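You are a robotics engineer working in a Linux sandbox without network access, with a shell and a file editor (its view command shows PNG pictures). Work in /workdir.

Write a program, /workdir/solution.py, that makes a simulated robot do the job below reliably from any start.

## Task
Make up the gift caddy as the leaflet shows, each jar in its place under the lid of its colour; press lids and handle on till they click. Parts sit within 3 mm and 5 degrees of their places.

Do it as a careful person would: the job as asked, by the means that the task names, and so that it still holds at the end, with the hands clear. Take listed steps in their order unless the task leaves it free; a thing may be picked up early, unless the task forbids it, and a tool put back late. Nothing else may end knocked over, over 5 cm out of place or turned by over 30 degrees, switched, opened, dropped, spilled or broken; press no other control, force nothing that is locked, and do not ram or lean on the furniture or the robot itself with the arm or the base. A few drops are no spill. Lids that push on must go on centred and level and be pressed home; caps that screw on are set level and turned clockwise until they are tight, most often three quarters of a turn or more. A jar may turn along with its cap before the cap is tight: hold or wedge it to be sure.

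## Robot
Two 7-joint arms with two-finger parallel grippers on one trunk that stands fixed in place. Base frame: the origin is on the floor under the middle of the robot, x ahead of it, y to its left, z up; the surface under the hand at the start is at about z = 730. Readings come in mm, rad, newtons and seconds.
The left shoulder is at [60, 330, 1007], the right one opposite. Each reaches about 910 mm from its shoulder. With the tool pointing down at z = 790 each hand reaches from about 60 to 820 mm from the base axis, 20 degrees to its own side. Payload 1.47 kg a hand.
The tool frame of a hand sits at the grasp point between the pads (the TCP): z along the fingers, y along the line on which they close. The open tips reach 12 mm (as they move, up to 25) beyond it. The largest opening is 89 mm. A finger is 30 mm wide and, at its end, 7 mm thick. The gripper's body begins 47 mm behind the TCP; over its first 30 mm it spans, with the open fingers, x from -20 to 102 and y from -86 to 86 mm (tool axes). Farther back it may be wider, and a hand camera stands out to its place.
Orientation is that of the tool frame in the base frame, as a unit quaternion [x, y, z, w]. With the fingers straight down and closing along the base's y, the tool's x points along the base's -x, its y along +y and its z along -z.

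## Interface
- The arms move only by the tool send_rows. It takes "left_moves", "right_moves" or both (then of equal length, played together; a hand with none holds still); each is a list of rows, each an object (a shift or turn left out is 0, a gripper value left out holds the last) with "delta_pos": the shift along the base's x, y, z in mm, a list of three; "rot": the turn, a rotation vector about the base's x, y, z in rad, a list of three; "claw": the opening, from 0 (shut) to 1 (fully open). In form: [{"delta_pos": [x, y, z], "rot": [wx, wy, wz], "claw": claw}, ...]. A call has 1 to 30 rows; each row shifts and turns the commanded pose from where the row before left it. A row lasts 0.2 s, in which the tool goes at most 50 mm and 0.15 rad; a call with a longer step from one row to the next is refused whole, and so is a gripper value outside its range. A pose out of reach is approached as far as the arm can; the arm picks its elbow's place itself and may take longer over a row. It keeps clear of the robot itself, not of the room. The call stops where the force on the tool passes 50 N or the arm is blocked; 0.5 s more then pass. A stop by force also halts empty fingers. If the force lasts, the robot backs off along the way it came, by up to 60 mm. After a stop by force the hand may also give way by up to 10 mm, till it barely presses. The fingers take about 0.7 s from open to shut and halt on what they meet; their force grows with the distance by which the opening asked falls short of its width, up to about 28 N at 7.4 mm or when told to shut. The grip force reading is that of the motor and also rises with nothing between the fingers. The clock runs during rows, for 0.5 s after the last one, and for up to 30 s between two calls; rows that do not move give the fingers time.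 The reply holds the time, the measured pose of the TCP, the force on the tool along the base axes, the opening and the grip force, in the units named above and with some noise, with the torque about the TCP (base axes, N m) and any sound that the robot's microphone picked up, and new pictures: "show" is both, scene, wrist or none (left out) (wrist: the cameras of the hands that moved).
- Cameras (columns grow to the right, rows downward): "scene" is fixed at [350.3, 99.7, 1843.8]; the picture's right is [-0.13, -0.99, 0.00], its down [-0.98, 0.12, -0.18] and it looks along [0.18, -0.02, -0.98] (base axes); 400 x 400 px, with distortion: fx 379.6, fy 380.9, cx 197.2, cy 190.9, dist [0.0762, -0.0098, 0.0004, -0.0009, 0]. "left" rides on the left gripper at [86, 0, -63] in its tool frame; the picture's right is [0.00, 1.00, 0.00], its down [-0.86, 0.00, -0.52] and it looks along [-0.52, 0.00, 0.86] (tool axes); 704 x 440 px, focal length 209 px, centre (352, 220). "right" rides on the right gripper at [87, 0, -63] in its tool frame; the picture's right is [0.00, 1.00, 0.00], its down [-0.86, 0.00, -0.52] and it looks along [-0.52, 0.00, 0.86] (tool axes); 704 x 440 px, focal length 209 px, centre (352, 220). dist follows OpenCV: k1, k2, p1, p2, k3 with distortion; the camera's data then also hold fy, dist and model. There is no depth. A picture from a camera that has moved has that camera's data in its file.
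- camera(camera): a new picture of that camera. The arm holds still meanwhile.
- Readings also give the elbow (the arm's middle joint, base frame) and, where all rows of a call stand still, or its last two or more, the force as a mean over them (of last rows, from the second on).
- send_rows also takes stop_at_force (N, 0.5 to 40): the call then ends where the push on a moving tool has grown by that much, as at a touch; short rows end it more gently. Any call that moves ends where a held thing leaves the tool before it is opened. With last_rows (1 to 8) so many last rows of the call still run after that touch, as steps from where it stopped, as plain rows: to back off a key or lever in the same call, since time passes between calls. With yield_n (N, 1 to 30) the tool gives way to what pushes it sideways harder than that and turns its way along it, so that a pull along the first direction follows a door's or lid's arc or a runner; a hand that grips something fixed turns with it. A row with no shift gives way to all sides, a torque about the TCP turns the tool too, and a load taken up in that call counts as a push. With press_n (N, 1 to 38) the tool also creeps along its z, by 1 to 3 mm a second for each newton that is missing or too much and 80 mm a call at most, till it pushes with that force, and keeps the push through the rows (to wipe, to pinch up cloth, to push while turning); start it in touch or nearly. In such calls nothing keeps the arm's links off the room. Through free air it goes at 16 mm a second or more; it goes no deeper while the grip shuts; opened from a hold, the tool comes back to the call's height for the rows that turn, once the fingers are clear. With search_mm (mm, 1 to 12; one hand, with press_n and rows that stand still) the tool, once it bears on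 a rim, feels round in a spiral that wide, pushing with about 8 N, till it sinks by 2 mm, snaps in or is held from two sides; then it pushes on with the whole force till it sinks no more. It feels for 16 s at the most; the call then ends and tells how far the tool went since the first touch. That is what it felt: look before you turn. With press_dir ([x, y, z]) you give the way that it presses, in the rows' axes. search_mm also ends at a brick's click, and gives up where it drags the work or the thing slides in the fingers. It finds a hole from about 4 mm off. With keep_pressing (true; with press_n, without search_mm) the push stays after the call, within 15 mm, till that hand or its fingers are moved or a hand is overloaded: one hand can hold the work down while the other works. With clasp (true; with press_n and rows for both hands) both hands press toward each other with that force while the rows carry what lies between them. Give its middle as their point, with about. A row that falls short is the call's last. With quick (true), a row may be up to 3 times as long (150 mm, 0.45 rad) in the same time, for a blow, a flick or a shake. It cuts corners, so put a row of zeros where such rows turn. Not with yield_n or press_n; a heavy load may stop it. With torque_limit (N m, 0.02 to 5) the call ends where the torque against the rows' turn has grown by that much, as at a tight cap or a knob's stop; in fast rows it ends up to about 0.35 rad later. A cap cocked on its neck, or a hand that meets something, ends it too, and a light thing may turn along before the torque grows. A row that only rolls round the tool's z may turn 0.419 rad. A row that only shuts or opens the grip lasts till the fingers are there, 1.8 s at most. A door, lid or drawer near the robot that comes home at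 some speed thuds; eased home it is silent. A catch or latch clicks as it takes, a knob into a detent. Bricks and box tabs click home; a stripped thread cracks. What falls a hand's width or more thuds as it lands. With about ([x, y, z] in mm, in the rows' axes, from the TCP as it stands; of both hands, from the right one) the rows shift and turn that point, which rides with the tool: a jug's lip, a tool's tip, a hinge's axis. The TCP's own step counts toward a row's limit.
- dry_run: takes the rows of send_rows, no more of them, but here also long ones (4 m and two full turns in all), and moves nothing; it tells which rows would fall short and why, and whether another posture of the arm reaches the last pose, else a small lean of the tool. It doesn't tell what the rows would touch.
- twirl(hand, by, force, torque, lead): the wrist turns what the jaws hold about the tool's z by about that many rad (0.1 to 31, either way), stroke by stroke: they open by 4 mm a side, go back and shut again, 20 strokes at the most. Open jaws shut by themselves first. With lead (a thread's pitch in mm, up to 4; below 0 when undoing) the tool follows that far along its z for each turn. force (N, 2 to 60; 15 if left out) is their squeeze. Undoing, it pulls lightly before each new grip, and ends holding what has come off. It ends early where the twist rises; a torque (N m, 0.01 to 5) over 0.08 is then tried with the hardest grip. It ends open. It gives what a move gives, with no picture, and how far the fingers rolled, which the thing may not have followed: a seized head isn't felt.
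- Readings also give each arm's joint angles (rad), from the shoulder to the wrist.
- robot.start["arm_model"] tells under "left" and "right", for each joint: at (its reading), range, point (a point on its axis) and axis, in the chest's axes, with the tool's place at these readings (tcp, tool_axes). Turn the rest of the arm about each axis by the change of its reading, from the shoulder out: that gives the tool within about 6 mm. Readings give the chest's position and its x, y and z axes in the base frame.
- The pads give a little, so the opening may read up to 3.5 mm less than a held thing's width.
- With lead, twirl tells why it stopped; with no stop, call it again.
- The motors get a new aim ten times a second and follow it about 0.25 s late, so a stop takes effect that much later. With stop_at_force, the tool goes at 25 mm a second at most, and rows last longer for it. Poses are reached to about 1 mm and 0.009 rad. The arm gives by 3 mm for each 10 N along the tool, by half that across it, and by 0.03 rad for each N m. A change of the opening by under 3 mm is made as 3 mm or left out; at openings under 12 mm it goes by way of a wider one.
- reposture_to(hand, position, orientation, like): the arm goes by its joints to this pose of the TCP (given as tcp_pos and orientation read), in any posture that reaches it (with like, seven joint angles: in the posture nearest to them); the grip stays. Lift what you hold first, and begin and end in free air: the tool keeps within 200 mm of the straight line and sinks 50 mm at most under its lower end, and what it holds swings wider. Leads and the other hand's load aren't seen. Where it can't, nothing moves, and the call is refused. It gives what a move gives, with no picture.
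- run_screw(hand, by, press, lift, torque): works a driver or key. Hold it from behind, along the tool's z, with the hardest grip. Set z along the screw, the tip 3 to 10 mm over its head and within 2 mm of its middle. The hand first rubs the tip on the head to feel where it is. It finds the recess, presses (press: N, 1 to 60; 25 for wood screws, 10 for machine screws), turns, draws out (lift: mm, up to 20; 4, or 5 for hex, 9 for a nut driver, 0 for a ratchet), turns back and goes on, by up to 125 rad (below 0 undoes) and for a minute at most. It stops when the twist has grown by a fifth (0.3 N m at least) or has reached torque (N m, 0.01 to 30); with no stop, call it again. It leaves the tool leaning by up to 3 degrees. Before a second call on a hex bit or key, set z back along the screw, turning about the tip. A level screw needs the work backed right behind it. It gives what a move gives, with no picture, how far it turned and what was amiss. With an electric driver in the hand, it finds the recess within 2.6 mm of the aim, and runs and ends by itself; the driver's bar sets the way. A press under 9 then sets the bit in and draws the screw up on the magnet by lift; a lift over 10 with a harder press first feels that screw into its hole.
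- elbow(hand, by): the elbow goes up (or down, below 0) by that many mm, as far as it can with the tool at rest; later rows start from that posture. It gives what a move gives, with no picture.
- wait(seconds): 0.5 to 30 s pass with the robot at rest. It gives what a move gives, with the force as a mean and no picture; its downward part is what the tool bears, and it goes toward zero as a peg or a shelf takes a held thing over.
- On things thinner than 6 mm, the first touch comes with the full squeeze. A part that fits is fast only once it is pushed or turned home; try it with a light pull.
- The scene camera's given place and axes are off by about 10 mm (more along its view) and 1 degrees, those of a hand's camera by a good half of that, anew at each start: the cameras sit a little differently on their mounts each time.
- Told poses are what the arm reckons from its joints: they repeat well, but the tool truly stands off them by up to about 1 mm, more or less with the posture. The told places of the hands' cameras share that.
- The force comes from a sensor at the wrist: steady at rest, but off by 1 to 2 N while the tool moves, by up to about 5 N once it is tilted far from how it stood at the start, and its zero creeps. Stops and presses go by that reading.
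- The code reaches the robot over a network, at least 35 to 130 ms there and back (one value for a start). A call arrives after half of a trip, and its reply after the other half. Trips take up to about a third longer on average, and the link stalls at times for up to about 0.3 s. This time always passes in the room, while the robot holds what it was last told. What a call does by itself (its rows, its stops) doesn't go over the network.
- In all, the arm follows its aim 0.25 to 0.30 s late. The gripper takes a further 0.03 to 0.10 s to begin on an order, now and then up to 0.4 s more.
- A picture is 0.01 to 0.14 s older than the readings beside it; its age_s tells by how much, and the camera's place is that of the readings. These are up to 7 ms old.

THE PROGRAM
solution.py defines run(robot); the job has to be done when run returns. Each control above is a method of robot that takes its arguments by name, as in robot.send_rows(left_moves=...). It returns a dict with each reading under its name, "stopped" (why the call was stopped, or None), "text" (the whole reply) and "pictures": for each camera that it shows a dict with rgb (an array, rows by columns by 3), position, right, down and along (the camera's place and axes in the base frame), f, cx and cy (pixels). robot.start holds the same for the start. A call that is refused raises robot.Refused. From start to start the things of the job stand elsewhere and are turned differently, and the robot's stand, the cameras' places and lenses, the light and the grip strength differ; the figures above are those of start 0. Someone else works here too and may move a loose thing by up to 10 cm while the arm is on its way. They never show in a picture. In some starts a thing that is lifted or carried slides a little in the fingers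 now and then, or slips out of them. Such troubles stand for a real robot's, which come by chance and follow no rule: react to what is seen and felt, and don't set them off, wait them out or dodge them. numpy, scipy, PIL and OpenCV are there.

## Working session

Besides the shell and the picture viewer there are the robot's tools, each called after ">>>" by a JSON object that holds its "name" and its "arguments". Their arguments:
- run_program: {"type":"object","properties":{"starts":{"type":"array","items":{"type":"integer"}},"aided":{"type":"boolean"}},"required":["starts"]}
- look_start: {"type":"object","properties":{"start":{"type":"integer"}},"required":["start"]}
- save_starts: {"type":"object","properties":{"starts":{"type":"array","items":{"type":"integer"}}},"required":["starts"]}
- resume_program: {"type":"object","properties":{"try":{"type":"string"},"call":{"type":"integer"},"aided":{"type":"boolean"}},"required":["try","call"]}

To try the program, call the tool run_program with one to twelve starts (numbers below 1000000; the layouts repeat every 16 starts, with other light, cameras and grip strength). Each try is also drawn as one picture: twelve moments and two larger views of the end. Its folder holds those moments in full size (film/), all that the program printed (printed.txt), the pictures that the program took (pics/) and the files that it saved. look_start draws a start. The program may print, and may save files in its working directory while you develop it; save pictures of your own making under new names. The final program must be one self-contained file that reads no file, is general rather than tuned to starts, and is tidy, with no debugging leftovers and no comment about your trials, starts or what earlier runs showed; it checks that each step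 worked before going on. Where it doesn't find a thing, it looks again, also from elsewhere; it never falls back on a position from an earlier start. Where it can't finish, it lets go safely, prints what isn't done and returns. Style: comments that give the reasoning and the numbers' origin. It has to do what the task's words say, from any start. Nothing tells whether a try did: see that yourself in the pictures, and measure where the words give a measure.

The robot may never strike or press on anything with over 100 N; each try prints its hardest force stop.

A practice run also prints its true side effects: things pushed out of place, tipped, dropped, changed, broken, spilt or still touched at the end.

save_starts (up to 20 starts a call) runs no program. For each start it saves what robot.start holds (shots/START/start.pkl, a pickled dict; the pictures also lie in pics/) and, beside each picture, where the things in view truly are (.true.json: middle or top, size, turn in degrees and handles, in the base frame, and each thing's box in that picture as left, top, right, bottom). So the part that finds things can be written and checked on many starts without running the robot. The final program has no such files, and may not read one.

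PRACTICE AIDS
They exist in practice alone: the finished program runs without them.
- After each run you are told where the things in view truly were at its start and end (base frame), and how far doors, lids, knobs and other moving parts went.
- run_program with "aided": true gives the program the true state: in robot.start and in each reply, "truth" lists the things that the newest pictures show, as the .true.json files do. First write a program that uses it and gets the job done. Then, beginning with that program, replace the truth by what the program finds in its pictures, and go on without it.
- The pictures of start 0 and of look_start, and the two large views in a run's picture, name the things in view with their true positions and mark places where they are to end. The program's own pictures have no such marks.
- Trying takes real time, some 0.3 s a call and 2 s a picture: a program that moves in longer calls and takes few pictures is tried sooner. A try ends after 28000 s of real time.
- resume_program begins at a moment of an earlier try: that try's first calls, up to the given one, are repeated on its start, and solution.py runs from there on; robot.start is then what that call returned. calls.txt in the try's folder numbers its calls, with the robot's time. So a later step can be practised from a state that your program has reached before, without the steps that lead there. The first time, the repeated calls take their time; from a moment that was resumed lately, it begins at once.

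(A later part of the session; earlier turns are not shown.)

```bash
cd /workdir && cat src/10_* src/20_* src/30_* src/35_* src/40_*
```

```text
import contextlib
import dataclasses
import functools
import itertools

import cv2
import numpy as np
from scipy import fft
from scipy.optimize import least_squares, linear_sum_assignment
from scipy.spatial.transform import Rotation

X, Y, UP = np.eye(3)


# ---------------------------------------------------------------- poses (4 x 4, mm and degrees)

def pose(place=(0, 0, 0), axes=np.eye(3)):
    T = np.eye(4)
    T[:3, :3], T[:3, 3] = axes, place
    return T


def spin(axis, degrees):
    return Rotation.from_rotvec(np.radians(degrees) * np.asarray(axis, float)).as_matrix()


def standing(x, y, z, yaw=0.0):
    return pose((x, y, z), spin(UP, yaw))


def shifted(T, by):
    return pose(T[:3, 3] + by, T[:3, :3])


def raised(T, by):
    return shifted(T, by * UP)


def swung(axis, degrees, pivot):
    """A turn about an axis through the pivot."""
    R = spin(axis, degrees)
    return pose(pivot - R @ pivot, R)


def inverse(T):
    return pose(-T[:3, 3] @ T[:3, :3], T[:3, :3].T)


def carry(T, points):
    """Points moved by T; columns beyond the third ride along unchanged."""
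    points = np.array(points, float)
    points[..., :3] = points[..., :3] @ T[:3, :3].T + T[:3, 3]
    return points


def turn_between(A, B):
    """The rotation vector (base axes, rad) that takes A's axes to B's."""
    return Rotation.from_matrix(B[:3, :3] @ A[:3, :3].T).as_rotvec()


def between(A, B, share):
    turn = Rotation.from_rotvec(share * turn_between(A, B)).as_matrix()
    return pose(A[:3, 3] + share * (B[:3, 3] - A[:3, 3]), turn @ A[:3, :3])


def steps_between(A, B, length):
    """How many steps lead from A to B if each goes at most that many mm, or 3 mrad for each mm."""
    return int(max(np.linalg.norm(B[:3, 3] - A[:3, 3]), np.linalg.norm(turn_between(A, B)) / 0.003) / length) + 1


def yaw_of(T):
    return np.degrees(np.arctan2(T[1, 0], T[0, 0]))


def wrapped(degrees):
    return (degrees + 180) % 360 - 180


def unit(v):
    return v / (np.linalg.norm(v, axis=-1, keepdims=True) + 1e-12)


def tool_axes(yaw, tilt, roll=0):
    """Fingers down with the camera toward yaw; tilt leans the tips that way, roll sideways."""
    return spin(UP, yaw) @ spin(Y, -tilt) @ spin(X, 180 + roll)


# ---------------------------------------------------------------- arm kinematics

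class Linkage:
    """The joints of one arm, from the model that the robot tells at the start."""

    def __init__(self, start, side):
        model = start["arm_model"][side]
        chest = pose(start["chest position"], np.array(start["chest axes"]).T)
        self.zero, self.limits = np.array(model["at"]), np.array(model["range"])
        self.points = carry(chest, model["point"])
        self.axes = unit(np.array(model["axis"]) @ chest[:3, :3].T)
        self.tool = chest @ pose(model["tcp"], np.array(model["tool_axes"]).T)
        self.shoulder = self.points[0]
        # The wrist joint sits behind the TCP and to one side of the tool's axis.
        wrist = carry(inverse(self.tool), self.points[5])
        self.wrist_back, self.wrist_aside = -wrist[2], np.hypot(wrist[0], wrist[1])
        # How far to the left the elbow may go; until the room is known, no farther than the shoulders.
        self.leftmost = abs(self.shoulder[1]) - 5

    def forward(self, q):
        """The tool's pose, and a point and the direction of each joint's axis."""
        turns = Rotation.from_rotvec(self.axes * (q - self.zero)[:, None]).as_matrix()
        R, t = np.eye(3), np.zeros(3)
        points, axes = np.empty((7, 3)), np.empty((7, 3))
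        for i, turn in enumerate(turns):
            points[i], axes[i] = R @ self.points[i] + t, R @ self.axes[i]
            R = R @ turn
            t = points[i] - R @ self.points[i]
        return pose(t, R) @ self.tool, points, axes

    def stretch(self, T):
        """The least distance from shoulder to wrist joint with which the tool takes this pose."""
        out = T[:3, 3] - self.wrist_back * T[:3, 2] - self.shoulder
        along = out @ T[:3, 2]
        return np.hypot(along, np.linalg.norm(out - along * T[:3, 2]) - self.wrist_aside)

    def follow(self, q, goal, elbow_normal=None):
        """Joints for goal by least joint motion from q, as the robot follows rows; None if there
        are none. With elbow_normal the elbow is also brought into the plane across that."""
        for _ in range(40):
            T, points, axes = self.forward(q)
            # Lengths in metres, so that they weigh about as much as the angles.
            J = np.vstack([np.cross(axes, T[:3, 3] - points).T / 1000, axes.T])
            miss = np.r_[(goal[:3, 3] - T[:3, 3]) / 1000, turn_between(T, goal)]
            arrived = np.linalg.norm(miss) < 5e-4
            if elbow_normal is not None:
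                swing = np.cross(axes, points[3] - points) @ elbow_normal * (np.arange(7) < 3)
                J = np.vstack([J, swing / 1000])
                miss = np.r_[miss, (self.shoulder - points[3]) @ elbow_normal / 1000]
            if arrived and np.linalg.norm(miss) < 2e-3:
                inside = (q > self.limits[:, 0] + 0.05) & (q < self.limits[:, 1] - 0.05)
                return q if inside.all() else None
            step = J.T @ np.linalg.solve(J @ J.T + 1e-5 * np.eye(len(J)), miss)
            q = q + step * min(1, 0.4 / np.abs(step).max())
        return None

    def postures(self, goal):
        """Joints for goal with the elbow up, and then with it leaning more and more to the right,
        away from the wall along the table's left side."""
        out = goal[:3, 3] - self.wrist_back * goal[:3, 2] - self.shoulder
        bearing = np.degrees(np.arctan2(out[1], out[0]))
        roll = wrapped(np.degrees(np.arctan2(goal[0, 1], -goal[1, 1])) - bearing)
        sense = np.sign(self.axes[0, 2])
        guess = np.array([sense * np.radians(bearing), 0.4, 0, 1.8, 0, 1.0, -sense * np.radians(roll)])
        for lean in (0, 8, 16, 26, 38):
            q = self.follow(guess, goal, spin(unit(out), lean) @ unit(np.cross(UP, out)))
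            # If it leans, it leans well over: from a nearly upright upper arm it would swing wildly.
            if q is not None and self.forward(q)[1][3, 1] < self.leftmost and (lean == 0 or abs(q[1]) > 0.55):
                if abs(q[2]) > np.pi / 2:
                    # Half a turn of joints 1 and 3 with joint 2 mirrored is the same posture, off the limits.
                    q[:3] = q[0] - np.pi * np.sign(q[0]), -q[1], q[2] - np.pi * np.sign(q[2])
                yield q

    def leaned(self, q, degrees):
        """The tool's pose and the joints after the whole arm has rolled to the right about its shoulder."""
        T, points, _ = self.forward(q)
        roll = swung(X, degrees, self.shoulder)
        normal = unit(np.cross(points[3] - self.shoulder, points[5] - self.shoulder))
        return roll @ T, self.follow(q, roll @ T, roll[:3, :3] @ normal)


# ---------------------------------------------------------------- solids and shapes

class Solid:
    """A box, or a cylinder along its own z, given by its pose and half sizes."""

    def __init__(self, T, half, is_round=False):
        self.T, self.half, self.is_round = T, np.array(half, float), is_round
        self.reach = np.linalg.norm(half)

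    def placed(self, T):
        return Solid(T @ self.T, self.half, self.is_round)

    def distance(self, points):
        """How far each point lies outside (below 0: inside)."""
        p = np.abs((points - self.T[:3, 3]) @ self.T[:3, :3])
        if self.is_round:
            over = np.c_[np.hypot(p[:, 0], p[:, 1]), p[:, 2]] - self.half[1:]
        else:
            over = p - self.half
        return np.linalg.norm(np.maximum(over, 0), axis=1) + np.minimum(over.max(axis=1), 0)

    def hides(self, eye, points, grow=0.0):
        """Whether the solid, grown by some mm, cuts the line from the eye to each point."""
        half = self.half + grow
        start = (eye - self.T[:3, 3]) @ self.T[:3, :3]
        way = (points - eye) @ self.T[:3, :3] + 1e-9
        a, b = (-half - start) / way, (half - start) / way
        enter, leave = np.minimum(a, b), np.maximum(a, b)
        if self.is_round:
            speed = (way[:, :2] ** 2).sum(axis=1)
            nearest = -(way[:, :2] @ start[:2]) / speed
            inside = nearest ** 2 - (start[:2] @ start[:2] - half[0] ** 2) / speed
            chord = np.where(inside > 0, np.sqrt(np.abs(inside)), -1.0)
            enter[:, 0], leave[:, 0] = nearest - chord, nearest + chord
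        return np.maximum(enter.max(axis=1), 0) < np.minimum(leave.min(axis=1), 1)

    def skin(self, spacing):
        """Points all over the surface."""
        steps = [np.linspace(-1, 1, int(2 * h / spacing) + 2) for h in self.half]
        grid = np.array(list(itertools.product(*steps)))
        grid = grid[np.abs(grid).max(axis=1) == 1]
        if self.is_round:
            grid[:, :2] = unit(grid[:, :2]) * np.abs(grid[:, :2]).max(axis=1, keepdims=True)
        return carry(self.T, grid * self.half)


def clearance(skin, solids, enough=30.0):
    """The least gap, up to `enough`, between solids and a body given as rows of point and radius."""
    points, radii = skin[:, :3], skin[:, 3]
    middle = points.mean(axis=0)
    extent = (np.linalg.norm(points - middle, axis=1) + radii).max() + enough
    near = [solid for solid in solids if np.linalg.norm(solid.T[:3, 3] - middle) < extent + solid.reach]
    return min([(solid.distance(points) - radii).min() for solid in near] + [enough])


def box(x, y, z):
    """A box by its (low, high) along each axis."""
    bounds = np.array([x, y, z], float)
    return Solid(pose(bounds.mean(axis=1)), np.abs(bounds[:, 1] - bounds[:, 0]) / 2)


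def cylinder(radius, low, high):
    return tube(radius, (0, 0, low), (0, 0, high))


def tube(radius, a, b):
    """A cylinder from point a to point b."""
    way = np.subtract(b, a, dtype=float)
    axes = Rotation.align_vectors([way], [UP])[0].as_matrix()
    return Solid(pose(a + way / 2, axes), (radius, radius, np.linalg.norm(way) / 2), True)


def ring(count):
    """Cosines and sines of angles spread evenly round a circle."""
    angles = np.linspace(0, 2 * np.pi, count, endpoint=False)
    return np.c_[np.cos(angles), np.sin(angles)]


# An edge is a table with a row every few mm: a point, the direction of the edge there, and a
# radius. With a radius the row stands for the outline of a rod round that line, which lies
# elsewhere for each viewpoint; the radius's sign tells the side.

def line(*corners, spacing=3.0):
    rows = []
    for a, b in zip(np.array(corners[:-1], float), np.array(corners[1:], float)):
        count = max(1, int(np.linalg.norm(b - a) / spacing))
        rows += [np.r_[a + (b - a) * (i + 0.5) / count, unit(b - a), 0] for i in range(count)]
    return np.array(rows)


def rectangle(x, y, z, spacing=3.0):
    return line(*[(x[i], y[j], z) for i, j in ((0, 0), (1, 0), (1, 1), (0, 1), (0, 0))], spacing=spacing)


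def circle(radius, z, x=0.0, y=0.0, spacing=3.0):
    count = int(2 * np.pi * radius / spacing)
    return np.array([(x + radius * c, y + radius * s, z, -s, c, 0, 0) for c, s in ring(count)])


def rod(radius, *corners):
    axis = line(*corners)[:, :6]
    return np.vstack([np.c_[axis, np.full(len(axis), side * radius)] for side in (1, -1)])


class Shape:
    """What a kind of thing fills (solids), which edges it shows, and what of it can't be seen
    through (all of it, unless told), in its own frame."""

    def __init__(self, solids, edges, opaque=None):
        self.solids, self.edges, self.opaque = solids, np.vstack(edges), opaque or solids

    def skin(self):
        """Rows of a point on its surface and a radius of 0."""
        return np.pad(np.vstack([solid.skin(12) for solid in self.solids]), ((0, 0), (0, 1)))

    def __add__(self, other):
        return Shape(self.solids + other.solids, [self.edges, other.edges])

    def moved(self, T):
        edges = np.c_[carry(T, self.edges[:, :3]), self.edges[:, 3:6] @ T[:3, :3].T, self.edges[:, 6]]
        return Shape(self.at(T), [edges], [solid.placed(T) for solid in self.opaque])

    def at(self, T):
        return [solid.placed(T) for solid in self.solids]


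# ---------------------------------------------------------------- the kit
# Each thing's frame has its origin in the middle of its underside, z up. Flat parts and the handle
# run along their x. The caddy's x points away from its card pocket. Sizes are measured on the parts.

TABLE = 730.0
STAND_FLOOR = 4.0       # dividers, card and handle wait in stands, this far above the table


def plate(length, thick, height, notches=(), from_top=True, printed=()):
    """A flat part on edge; each notch is 5 mm wide and reaches half way through its height."""
    a, b = length / 2, thick / 2
    ends = [-a] + [x + side * 2.5 for x in notches for side in (-1, 1)] + [a]
    cut, whole = (height, 0) if from_top else (0, height)
    edges = [line((x, -b, z), (x, b, z), spacing=1) for x in (-a, a) for z in (0, height)]
    for y in (-b, b):
        edges += [line((-a, y, cut), (-a, y, whole), (a, y, whole), (a, y, cut))]
        edges += [line((x0, y, cut), (x1, y, cut)) for x0, x1 in zip(ends[::2], ends[1::2])]
        edges += [line((x, y, cut), (x, y, height / 2)) for x in ends[1:-1]]
    return Shape([box((-a, a), (-b, b), (0, height))], edges + list(printed))


def block(x, y, z):
    """A box with all its edges."""
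    posts = [line((i, j, z[0]), (i, j, z[1])) for i in x for j in y]
    return Shape([box(x, y, z)], posts + [rectangle(x, y, level) for level in z])


LONG_DIVIDER = plate(210, 4, 40, (-36, 36))
SHORT_DIVIDER = plate(138, 4, 40, (0,), from_top=False)
RACK = Shape([box((-65, 65), (-55, 55), (-STAND_FLOOR, 0))]
             + [box((s * 40, s * 62), (-52, 52), (0, 14)) for s in (1, -1)], [rectangle((-65, 65), (-55, 55), -2)])
RACK_SLOTS = (LONG_DIVIDER, pose((0, 40, 0))), (SHORT_DIVIDER, pose()), (SHORT_DIVIDER, pose((0, -40, 0)))
CARD = plate(70, 3, 68)                         # printed on its -y face
CARD_STAND = block((-30, 30), (-12, 12), (-STAND_FLOOR, 14.5))

FLOOR, RIM = 6.0, 46.0                          # heights of the caddy's floor and of its walls
SOCKET_Y, SOCKET_TOP = 123.0, 40.0
POCKET = Shape([box((-84, -76), (-40, 40), (0, 20))],
               [line((-76, -40, z), (-84, -40, z), (-84, 40, z), (-76, 40, z)) for z in (0, 20)])
CADDY = Shape(
    [box((-76, 76), (-112, 112), (0, FLOOR))]
    + [box((s * 70, s * 76), (-112, 112), (0, RIM)) for s in (1, -1)]
    + [box((-76, 76), (s * 106, s * 112), (0, RIM)) for s in (1, -1)]
    + [box((-11, 11), (s * 112, s * 134), (0, SOCKET_TOP)) for s in (1, -1)],
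    [rectangle((-76, 76), (-112, 112), RIM), rectangle((-70, 70), (-106, 106), RIM),
     rectangle((-76, 76), (-112, 112), 0, spacing=6)]
    + [line((x, y, 0), (x, y, RIM)) for x in (-76, 76) for y in (-112, 112)]
    + [line((-11, s * 112, SOCKET_TOP), (-11, s * 134, SOCKET_TOP), (11, s * 134, SOCKET_TOP),
            (11, s * 112, SOCKET_TOP)) for s in (1, -1)]
    + [circle(5.8, SOCKET_TOP, y=s * SOCKET_Y) for s in (1, -1)])

JAR_RADIUS, JAR_HEIGHT = 27.2, 70.0
BAND = (31.0, 56.5)                             # the coloured label round the clear jar
JAR = Shape([cylinder(JAR_RADIUS, 0, 58), cylinder(24.3, 58, JAR_HEIGHT)],
            [circle(JAR_RADIUS, BAND[0]), circle(JAR_RADIUS, BAND[1]), circle(24.3, JAR_HEIGHT, spacing=2),
             rod(JAR_RADIUS, (0, 0, BAND[0]), (0, 0, BAND[1]))], [cylinder(JAR_RADIUS, BAND[0], BAND[1] - 0.5)])

# A lid is 58 by 14 mm; its edges are rounded, so its outline lies a little inside that.
LID_HEIGHT = 14.0
LID = Shape([cylinder(28.2, 0, 13)], [circle(28.8, 12.8, spacing=2), circle(28.3, 0)])

BAR = 135.5                                     # height of the handle's grip


def bow(bend=34.5, wire=4.8):
    """The handle's two bent rods, each from a foot up and over to the grip."""
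    arc = [(SOCKET_Y - bend + bend * np.cos(a), 0, BAR - bend + bend * np.sin(a)) for a in np.linspace(0, np.pi / 2, 5)]
    half = np.array([(SOCKET_Y, 0, 0), *arc, (43, 0, BAR)])
    sides = half, half * (-1, 1, 1)
    solids = [tube(wire, a, b) for side in sides for a, b in zip(side, side[1:])]
    edges = [rod(wire, *side) for side in sides] + [circle(wire, 0, x=side[0, 0], spacing=1.5) for side in sides]
    return Shape(solids, edges)


HANDLE = bow() + block((-43, 43), (-7.7, 7.7), (BAR - 7.7, BAR + 7.7))
HANDLE_STAND = Shape(
    [box((-140, 140), (-15, 15), (-STAND_FLOOR, 0))] + [tube(12, (x, 0, 0), (x, 0, 35.5)) for x in (-123, 123)],
    [rectangle((-140, 140), (-15, 15), -2)] + [circle(11.8, 35.5, x=x) for x in (-123, 123)])

# The leaflet's board stands in its frame's x-z plane and leans back with it.
LEAFLET = Shape([box((-213, 213), (-3, 8), (0, 480))], [line((-210, 0, 300), (-210, 0, 4), (210, 0, 4), (210, 0, 300))])


# ---------------------------------------------------------------- the hand (tool frame)

WIDE_OPEN = 88.8
PAD_WIDTH = 30.0


def tip_length(opening):
    """How far the tips reach beyond the TCP: they swing on 55 mm links, from 12 mm to 25 mm."""
    return np.sqrt(55 ** 2 - (opening / 2 - 8.9) ** 2) - 29.8


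def fingers(opening):
    """Each finger as boxes: its 7 mm end, its shank, and the links that flare out behind it."""
    tip, inner = tip_length(opening), opening / 2
    steps = ((0, 12, 7), (12, 42, 14), (42, 60, 30), (60, 85, 45))   # from, to behind the tip; thickness
    return [box((-15, 15), (side * inner, side * (inner + thick)), (tip - back, tip - front))
            for side in (1, -1) for front, back, thick in steps]


HAND_BODY = [
    box((-26, 32), (-55, 55), (-90, -44)),       # housing, front part
    box((-38, 40), (-48, 48), (-190, -90)),      # housing, back part and flange
    box((-58, -33), (-19, 19), (-121, -81)),     # cable box
]
HAND_CAMERA = box((40, 114), (-46, 46), (-102, -60))
CAMERA_AT = np.array([86.0, 0, -64])


@functools.cache
def hand_skin(opening):
    """Rows of a point on the hand and the radius that it stands for: the finger ends are known
    closely, the rest only to some 4 mm."""
    parts = fingers(opening)
    fine, coarse = parts[:2] + parts[4:6], parts[2:4] + parts[6:] + HAND_BODY + [HAND_CAMERA]
    return np.vstack([np.c_[points, np.full(len(points), radius)]
                      for solids, spacing, radius in ((fine, 8, 0), (coarse, 16, 4))
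                      for points in (solid.skin(spacing) for solid in solids)])


def pinch(x, level, yaw, tilt, width):
    """The tool's pose, in a thing's frame, for taking it from above at x. The fingers' lowest
    corner is at the given level, and the more they lean, the nearer that corner they touch."""
    axes, slant = tool_axes(yaw, tilt), np.sin(np.radians(tilt))
    aside = np.clip(18 * slant, -7, 7)
    return pose((x, 0, level + PAD_WIDTH / 2 * abs(slant) - aside * slant) - axes @ (-aside, 0, tip_length(width)), axes)

# The outline of the open fingers' ends as the hand's own camera sees it. Their edges are rounded,
# so it lies a little inside the boxes above.
FINGER_OUTLINE = Shape([], [edge for s in (1, -1) for edge in (
    line((-11, s * 45.8, 12.2), (11, s * 45.8, 12.2), spacing=1),
    line((-15, s * 44.85, 7), (-15, s * 44.85, -20), spacing=1),
    line((15, s * 47.5, 10.2), (15, s * 50, 10.2), spacing=0.3),
    line((15, s * 52.1, 8), (15, s * 52.1, 2), spacing=0.5))])
```

```bash
cd /workdir && cat src/50_* src/55_* src/60_* src/62_* 
```

```text
# ---------------------------------------------------------------- pictures and edge fitting

def lookup(image, pixels):
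    """Bilinear values of an image at an array of (column, row) places."""
    flat = pixels.reshape(-1, 2).astype(np.float32)
    # remap takes a table with fewer than 32767 rows and columns.
    table = np.resize(flat, (len(flat) // 512 + 1, 512, 2))
    values = cv2.remap(image, table, None, cv2.INTER_LINEAR, borderMode=cv2.BORDER_REPLICATE)
    return values.reshape(-1, *image.shape[2:])[:len(flat)].reshape(*pixels.shape[:-1], *image.shape[2:])


class View:
    """A hand camera's picture, the camera's pose, and the parts of the hand that stand in it."""

    def __init__(self, picture, camera, blind=()):
        self.rgb, self.camera, self.blind = picture["rgb"], camera, list(blind)
        self.focal = picture["f"]
        # The told centre counts from the picture's corner, array indices from the first pixel's middle.
        self.centre = np.array([picture["cx"], picture["cy"]]) - 0.5
        self.smooth = cv2.GaussianBlur(self.rgb.astype(np.float32), (0, 0), 0.6)

    @property
    def eye(self):
        return self.camera[:3, 3]

    def project(self, points):
        local = (points - self.eye) @ self.camera[:3, :3]
        return self.centre + self.focal * local[..., :2] / np.maximum(local[..., 2:], 1e-3)

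    def rays(self, pixels):
        """Unit rays through pixels, in the camera's own axes."""
        return unit(np.c_[(pixels - self.centre) / self.focal, np.ones(len(pixels))])

    def shows(self, points, others=()):
        pixels = self.project(points)
        seen = ((pixels > 3) & (pixels < np.array(self.rgb.shape[1::-1]) - 4)).all(axis=1)
        for solids, grow in ((self.blind, 1.5), (others, -0.4)):
            for solid in solids:
                seen[seen] = ~solid.hides(self.eye, points[seen], grow)
        return seen

    def clear(self):
        """1 at each pixel that the hand leaves free, else 0."""
        rows, columns = self.rgb.shape[:2]
        pixels = np.mgrid[2:rows:4, 2:columns:4][::-1].reshape(2, -1).T
        free = self.shows(carry(self.camera, 400 * self.rays(pixels))).reshape(rows // 4, -1)
        return cv2.resize(cv2.erode(free.astype(np.float32), None), (columns, rows))

    def outline(self, edges, T):
        """Where the rows of an edge table lie for this view (base frame), and their directions."""
        points, ways, radii = carry(T, edges[:, :3]), edges[:, 3:6] @ T[:3, :3].T, edges[:, 6:]
        across = np.cross(ways, points - self.eye)
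        sight = 1 - (radii / np.linalg.norm(across, axis=1, keepdims=True)) ** 2
        # A rod that is seen end-on has no outline along it; such rows get no direction.
        return points + radii * unit(across) / np.sqrt(np.maximum(sight, 0.1)), ways * (sight > 0.1)


def nudge(freedom, amounts):
    """A small change of pose along the named freedoms (mm, degrees)."""
    change = dict.fromkeys(("x", "y", "z", "roll", "pitch", "yaw"), 0.0)
    change.update(zip(freedom, amounts))
    values = np.array(list(change.values()))
    return pose(values[:3], Rotation.from_rotvec(np.radians(values[3:])).as_matrix())


PROFILE_STEP = 0.5      # pixels
FAINT_EDGE = 0.035      # change of colour per pixel, as a share of the brightness, that counts half


def edge_profiles(shape, T, views, freedom, others, width):
    """For each visible edge point: how strong an edge the picture shows at each offset across
    it, and how many pixels it moves that way per unit of each freedom."""
    offsets = np.arange(-width, width + 0.1, PROFILE_STEP)
    solids = [solid.placed(T) for solid in shape.opaque] + list(others)
    strengths, slopes = [np.zeros((0, len(offsets) - 2))], [np.zeros((0, len(freedom)))]
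    for view in views:
        points, ways = view.outline(shape.edges, T)
        along = view.project(points + ways) - view.project(points)
        # An edge seen nearly end-on covers too few pixels to count.
        seen = view.shows(points, solids) & (np.linalg.norm(along, axis=1) > 0.2)
        if not seen.any():
            continue
        pixels, along = view.project(points[seen]), unit(along[seen])
        normals = along[:, ::-1] * (1, -1)
        across = pixels[:, None] + offsets[:, None] * normals[:, None]
        colours = sum(lookup(view.smooth, across + step * along[:, None]) for step in (-1, 0, 1)) / 3
        change = np.linalg.norm(colours[:, 2:] - colours[:, :-2], axis=2) / (2 * PROFILE_STEP)
        strengths.append(change / (np.linalg.norm(colours, axis=2).mean(axis=1, keepdims=True) + 60))
        moved = [view.project(view.outline(shape.edges[seen], T @ nudge(freedom, step))[0])
                 for step in 0.1 * np.eye(len(freedom))]
        slopes.append(np.array([((m - pixels) * normals).sum(axis=1) / 0.1 for m in moved]).T)
    return np.vstack(strengths), np.vstack(slopes)


def best_on_grid(strengths, slopes, spans):
    """The change of pose, each freedom within its span, that lays the most points on edges."""
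    pace = np.sqrt((slopes ** 2).mean(axis=0)) + 1e-6
    # Steps of about 0.8 pixels, but no more than some 10000 trials in all.
    most = int(10000 ** (1 / len(spans))) // 2
    counts = np.clip(np.ceil(spans * pace / 0.8), 1, most).astype(int)
    trials = np.array(list(itertools.product(*[np.linspace(-s, s, 2 * n + 1) for s, n in zip(spans, counts)])))
    thin = slice(None, None, len(slopes) // 500 + 1)
    scores = strengths[thin] / (strengths[thin] + FAINT_EDGE)
    columns = np.rint(trials @ slopes[thin].T / PROFILE_STEP).astype(int) + scores.shape[1] // 2
    total = scores[np.arange(len(scores)), np.clip(columns, 0, scores.shape[1] - 1)].mean(axis=1)
    # Of two equally good poses take the one nearer the guess.
    return trials[np.argmax(total - 0.01 * ((trials / spans) ** 2).sum(axis=1))]


def nearest_peaks(strengths):
    """Offset (pixels) and trust (0 to 1) of the edge that lies nearest the middle of each profile."""
    left, mid, right = strengths[:, :-2], strengths[:, 1:-1], strengths[:, 2:]
    offsets = (np.arange(mid.shape[1]) - mid.shape[1] // 2) * PROFILE_STEP
    trust = (mid >= left) * (mid > right) * mid ** 2 / (mid ** 2 + FAINT_EDGE ** 2)
    pick = np.arange(len(mid)), np.argmax(trust / (1 + offsets ** 2), axis=1)
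    summit = (right - left) / (2 * (2 * mid - left - right) + 1e-9) * PROFILE_STEP
    return np.where(trust[pick] > 0, offsets[pick[1]] + summit[pick], 0), trust[pick]


def fit(shape, T, views, spans, others=()):
    """Lays a shape's edges on the pictures' edges. spans tells, by freedom in the shape's own
    frame, how far the pose may be off. Gives the pose and its support: the share of the edges
    in view that the pictures bear out, 0 if too little is in view."""
    freedom, spans = list(spans), np.array(list(spans.values()), float)
    strengths, slopes = edge_profiles(shape, T, views, freedom, others, 2)
    if len(slopes) < 12:
        return T, 0.0
    width = min(40, int(np.percentile(np.abs(slopes) @ spans, 90)) + 2)
    amounts = best_on_grid(*edge_profiles(shape, T, views, freedom, others, width), spans)
    for tolerance in (1.0, 0.7, 0.5, 0.5):
        strengths, slopes = edge_profiles(shape, T @ nudge(freedom, amounts), views, freedom, others, 3)
        if len(slopes) < 12:
            return T, 0.0
        offsets, trust = nearest_peaks(strengths)
        weights = trust / (1 + (offsets / tolerance) ** 2) ** 2
        # A freedom that the pictures hardly show stays near the guess.
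        hold = 4 / spans ** 2
        normal = slopes.T @ (slopes * weights[:, None]) + np.diag(hold)
        amounts = amounts + np.linalg.solve(normal, slopes.T @ (weights * offsets) - hold * amounts)
    return T @ nudge(freedom, amounts), float(np.mean(trust * (np.abs(offsets) < 0.8)))


# ---------------------------------------------------------------- finding the camera's true mount

def matched_rays(views):
    """Features that two views share: both views' numbers and the ray in each (camera axes)."""
    sift = cv2.SIFT_create(contrastThreshold=0.02, enable_precise_upscale=True)
    found = []
    for view in views:
        keys, codes = sift.detectAndCompute(cv2.cvtColor(view.rgb, cv2.COLOR_RGB2GRAY), None)
        pixels = np.array([key.pt for key in keys])
        found.append((pixels, np.sqrt(codes / codes.sum(axis=1, keepdims=True))))
    rows = []
    for i, j in itertools.combinations(range(len(views)), 2):
        pairs = cv2.BFMatcher().knnMatch(found[i][1], found[j][1], k=2)
        clear = [(a.queryIdx, a.trainIdx) for a, b in pairs if a.distance < 0.75 * b.distance]
        first, second = np.array(clear, int).reshape(-1, 2).T
        u, v = found[i][0][first], found[j][0][second]
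        # What stays at its place in the picture is part of the hand.
        rows.append(np.c_[np.tile((i, j), (len(u), 1)), views[i].rays(u), views[j].rays(v)][
            np.linalg.norm(u - v, axis=1) > 4])
    return np.vstack(rows)


def crossings(cameras, matches):
    """Where each match's two rays pass each other, and the angle (rad) by which they miss."""
    A, B = cameras[matches[:, 0].astype(int)], cameras[matches[:, 1].astype(int)]
    a = np.einsum("nij,nj->ni", A[:, :3, :3], matches[:, 2:5])
    b = np.einsum("nij,nj->ni", B[:, :3, :3], matches[:, 5:8])
    base, normal = B[:, :3, 3] - A[:, :3, 3], np.cross(a, b)
    square = (normal ** 2).sum(axis=1) + 1e-12
    s, t = ((np.cross(base, ray) * normal).sum(axis=1) / square for ray in (b, a))
    miss = (unit(normal) * base).sum(axis=1) / np.hypot(s, t)
    return A[:, :3, 3] + s[:, None] * a, np.where((s > 60) & (t > 60), miss, 1.0)


def calibrate(pictures, tools, mount):
    """The camera's pose in the tool frame, from pictures taken at the given tool poses with the
    fingers wide open, starting from the told mount. Also gives points of the room, triangulated.

    The room's features, seen from several sides, fix how the camera is turned but only roughly
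    where it sits; the fingers, whose size is known, then fix the place to a few tenths of a mm."""
    views = [View(picture, tool @ mount) for picture, tool in zip(pictures, tools)]
    matches = matched_rays(views)
    points, miss = crossings(np.array([view.camera for view in views]), matches)
    matches = matches[(np.abs(miss) < 0.06) & (np.abs(points[:, 2] - TABLE - 150) < 220)]
    # Of all pictures' median only the hand is left sharp.
    median = dict(pictures[0], rgb=np.median([picture["rgb"] for picture in pictures], axis=0))

    def poses(x):
        changes = x.reshape(-1, 6)
        turns = Rotation.from_rotvec(np.radians(changes[:, 3:])).as_matrix()
        own, *slack = [pose(change[:3], turn) for change, turn in zip(changes, turns)]
        return mount @ own, np.array([tool @ play @ mount @ own for tool, play in zip(tools, slack)])

    def misfit(x, softness, spread):
        pixels = crossings(poses(x)[1], matches)[1] * views[0].focal / softness
        return np.r_[np.sign(pixels) * np.sqrt(np.log1p(pixels ** 2)) * softness / 0.3, x / spread]

    # Each told tool pose may be off by some 0.5 mm and 0.1 degrees of its own.
    play = np.tile([0.5] * 3 + [0.1] * 3, len(tools))
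    x = np.zeros(6 + len(play))
    for softness, place_spread, span in ((8, 15, 0), (3, 15, 0), (1, 15, 7), (0.5, 0.1, 2), (0.5, 0.1, 1)):
        spread = np.r_[[place_spread] * 3, [1.0] * 3, play]
        x = least_squares(misfit, x, args=(softness, spread), x_scale=spread, max_nfev=12).x
        if span:
            mount, x[:6] = poses(x)[0], 0
            off = fit(FINGER_OUTLINE, pose(), [View(median, mount)], dict(x=span, y=span, z=span))[0]
            mount = shifted(mount, -off[:3, 3])
    points, miss = crossings(poses(x)[1], matches)
    return mount, points[np.abs(miss) * views[0].focal < 0.7]


# ---------------------------------------------------------------- searching the table

class Plan:
    """A part of the table as if seen from straight above. Each view is laid onto a level plane;
    only the edges that truly lie at that plane's height fall on each other in all of them."""

    CELL = 2.0

    def __init__(self, views, low, high):
        self.views, self.corner = views, np.array(low, float)
        self.size = tuple(int(n) for n in (np.array(high) - low) / self.CELL)
        self.places = np.dstack(np.meshgrid(*[np.arange(n) for n in self.size])) * self.CELL + self.corner
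        self.edges = functools.cache(self.edges)

    def laid(self, view, z):
        """The view's colours on the plane, and how sharply it sees each cell (0: not at all)."""
        lens = np.array([[view.focal, 0, view.centre[0]], [0, view.focal, view.centre[1]], [0, 0, 1]])
        cells = np.array([[self.CELL, 0, self.corner[0]], [0, self.CELL, self.corner[1]], [0, 0, z], [0, 0, 1]])
        warp = lens @ inverse(view.camera)[:3] @ cells
        colours, clear = (cv2.warpPerspective(image, warp, self.size, flags=cv2.INTER_LINEAR | cv2.WARP_INVERSE_MAP)
                          for image in (view.smooth, view.clear))
        height, aside = view.eye[2] - z, self.places - view.eye[:2]
        ahead = aside @ view.camera[:2, 2] > height * view.camera[2, 2]
        # The solid angle under which the camera sees a cell, scaled to 1 for 300 mm straight below.
        angle = 300 ** 2 * max(height, 0) / ((aside ** 2).sum(axis=2) + height ** 2) ** 1.5
        return colours, (clear * ahead * angle).astype(np.float32)

    def edges(self, z):
        """For each cell a complex number: its size tells how clear an edge lies there at this
        height, its angle is twice the edge's direction, so that dark and light sides count alike."""
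        total, weights = 0, 0.05
        for view in self.views:
            colours, weight = self.laid(view, z)
            dx, dy = (cv2.Sobel(colours, -1, *order, scale=1 / 8) for order in ((1, 0), (0, 1)))
            doubled = ((dy - 1j * dx) ** 2).sum(axis=2)
            strength = np.sqrt(np.abs(doubled)) / (np.linalg.norm(colours, axis=2) + 60)
            total = total + weight * doubled / (np.abs(doubled) + 1e-6) * strength / (strength + FAINT_EDGE)
            weights = weights + weight
        return total / weights

    def places_for(self, shape, base, levels, yaws, count):
        """The likeliest poses of a shape that stands at height base, judged by its level edges
        at the given heights above that."""
        padded = [fft.next_fast_len(n + 80) for n in self.size[::-1]]
        fields = [fft.fft2(self.edges(base + level), padded) for level in levels]
        rows = [shape.edges[(np.abs(shape.edges[:, 2] - level) < 1) & (np.abs(shape.edges[:, 5]) < 0.1)]
                for level in levels]
        scores = []
        for yaw in yaws:
            spectrum = 0
            for field, edges in zip(fields, rows):
                ways = (edges[:, 3] + 1j * edges[:, 4]) * np.exp(1j * np.radians(yaw))
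                points = (edges[:, 0] + 1j * edges[:, 1]) * np.exp(1j * np.radians(yaw)) + 1j * ways * edges[:, 6]
                stencil = np.zeros(padded, np.complex64)
                cells = [np.rint(part / self.CELL).astype(int) for part in (points.imag, points.real)]
                np.add.at(stencil, tuple(cells), ways ** 2 / len(ways) / len(levels))
                spectrum = spectrum + field * np.conj(fft.fft2(stencil))
            scores.append(fft.ifft2(spectrum).real[:self.size[1], :self.size[0]].astype(np.float32))
        best, turn = np.max(scores, axis=0), np.argmax(scores, axis=0)
        peaks = np.argwhere((best == cv2.dilate(best, np.ones((13, 13)))) & (best > 0.03))
        peaks = sorted(map(tuple, peaks), key=lambda cell: -best[cell])[:count]
        return [standing(*self.places[cell], base, yaws[turn[cell]]) for cell in peaks]


# ---------------------------------------------------------------- reading the pictures

# Hue of each colour in degrees (red 0, green 120), with the table taken as white.
HUES = dict(red=1, orange=23, yellow=50, green=124, blue=-140, pink=-28)


def white_of(view):
    """The colour of the table in this view; most of it is bare."""
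    spots = np.array(list(itertools.product(range(330, 850, 20), range(-450, 450, 20), [TABLE])))
    return np.median(lookup(view.smooth, view.project(spots[view.shows(spots)])), axis=0)


def tint(colours):
    """Colours as complex numbers: the angle is the hue, the size the saturation."""
    return colours @ np.exp(2j * np.pi / 3 * np.arange(3)) / (colours.max(axis=-1) + 1e-6)


def tint_at(paint, T, views, solids):
    """The prevailing tint of a thing at T. Its paint is given as rows of a point and the way that
    it faces; a point counts only in the views that see it, and not just edge-on."""
    points, facing = carry(T, paint[:, :3]), paint[:, 3:] @ T[:3, :3].T
    tints = np.concatenate([
        tint(lookup(view.smooth, view.project(points)) / white_of(view))[
            view.shows(points, solids) & ((unit(view.eye - points) * facing).sum(axis=1) > 0.2)] for view in views])
    return np.median(tints.real) + 1j * np.median(tints.imag) if len(tints) else 0j


def hue_error(found, colour):
    return abs(wrapped(np.degrees(np.angle(found)) - HUES[colour]))


def pocket_sign(T, views):
    """Above 0 if the caddy at T has its pocket on its -x side, where it breaks the even look of
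    the wall's foot (by 30 % and more; shadows alone make 10 %). 0 if that side is not in view."""
    spots = carry(T, list(itertools.product((-79, -82.5, -85), (-80, -60, 60, 80, -25, -8, 8, 25), [20])))
    changes = []
    for view in views:
        if view.shows(spots, CADDY.at(T)).all():
            beside, pocket = lookup(view.smooth, view.project(spots)).reshape(3, 2, 4, 3).mean(axis=2).swapaxes(0, 1)
            changes.append(np.linalg.norm(pocket - beside) / np.linalg.norm(beside) - 0.2)
    return np.median(changes) if changes else 0.0


def print_sign(T, views):
    """Above 0 if the card at T has its print on its -y face, whose brightness then varies by
    over 10 %. 0 if that face is not in view."""
    spots = carry(T, list(itertools.product(range(-28, 29, 2), [-2], range(22, 62, 2))))
    greys = [lookup(view.smooth, view.project(spots)).sum(axis=1) for view in views
             if unit(T[:3, 3] - view.eye) @ T[:3, 1] > 0.25 and view.shows(spots).all()]
    return np.median([grey.std() / grey.mean() - 0.07 for grey in greys]) if greys else 0.0


def either_way(T, sign, views):
    """T, or T turned half round, whichever the sign speaks for."""
    return max(T, T @ standing(0, 0, 0, 180), key=lambda turned: sign(turned, views))


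def find_leaflet(points, views, near):
    """The leaflet's pose: the steep plane that holds most of the room's points around `near`."""
    points = points[(points[:, 2] > TABLE + 35) & (np.linalg.norm(points[:, :2] - near[:2], axis=1) < 380)]
    a, b, c = points[np.random.default_rng(0).integers(len(points), size=(3, 400))]
    normals = unit(np.cross(b - a, c - a))
    close = np.abs(normals @ points.T - (normals * a).sum(axis=1, keepdims=True)) < 4
    steep = np.linalg.norm(normals[:, :2], axis=1) > 0.7
    points = points[close[np.argmax(close.sum(axis=1) * steep)]]
    middle = points.mean(axis=0)
    back = np.linalg.svd(points - middle, full_matrices=False)[2][2]
    back = back * np.sign(back[0])
    across = unit(np.cross(back, UP))
    rising = np.cross(across, back)
    foot = middle - rising * (middle[2] - TABLE) / rising[2]
    foot = foot + across * np.mean(np.percentile((points - foot) @ across, (2, 98)))
    return fit(LEAFLET, pose(foot, np.c_[across, back, rising]), views, dict(x=70))[0]


def find_wall(plan):
    """The wall, which stands just beyond the long straight edge of the table on the left."""
    along_x = plan.edges(TABLE).real.mean(axis=1) * (plan.places[:, 0, 1] > 400)
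    edge = plan.places[np.argmax(along_x), 0, 1] if along_x.max() > 0.25 else plan.places[-1, 0, 1]
    return box((-500, 1500), (edge + 18, edge + 300), (0, 2000))


class Clutter:
    """Whatever else lies on the table: the places where no view sees the bare top though no known
    thing hides it. It serves as a solid of a finger's length in height."""

    T, reach, TOP = pose(), np.inf, TABLE + 45

    def __init__(self, plan, known):
        bare = np.zeros(plan.size[::-1], bool)
        for view in plan.views:
            colours, weight = plan.laid(view, TABLE)
            colours = colours / white_of(view)
            bare |= (weight > 0.05) & (np.abs(tint(colours)) < 0.15) & (colours.max(axis=2) > 0.4)
        spots = np.c_[plan.places[~bare], np.full((~bare).sum(), TABLE + 2)]
        hidden = ~np.any([view.shows(spots, known) for view in plan.views], axis=0)
        bare[~bare] = hidden | (np.min([solid.distance(spots) for solid in known], axis=0) < 8)
        bare = cv2.morphologyEx(bare.astype(np.uint8), cv2.MORPH_CLOSE, np.ones((3, 3)))
        self.corner, self.room = plan.corner, cv2.distanceTransform(bare, cv2.DIST_L2, 5) * plan.CELL

    def distance(self, points):
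        return np.hypot(lookup(self.room, (points[:, :2] - self.corner) / Plan.CELL), np.maximum(points[:, 2] - self.TOP, 0))
```

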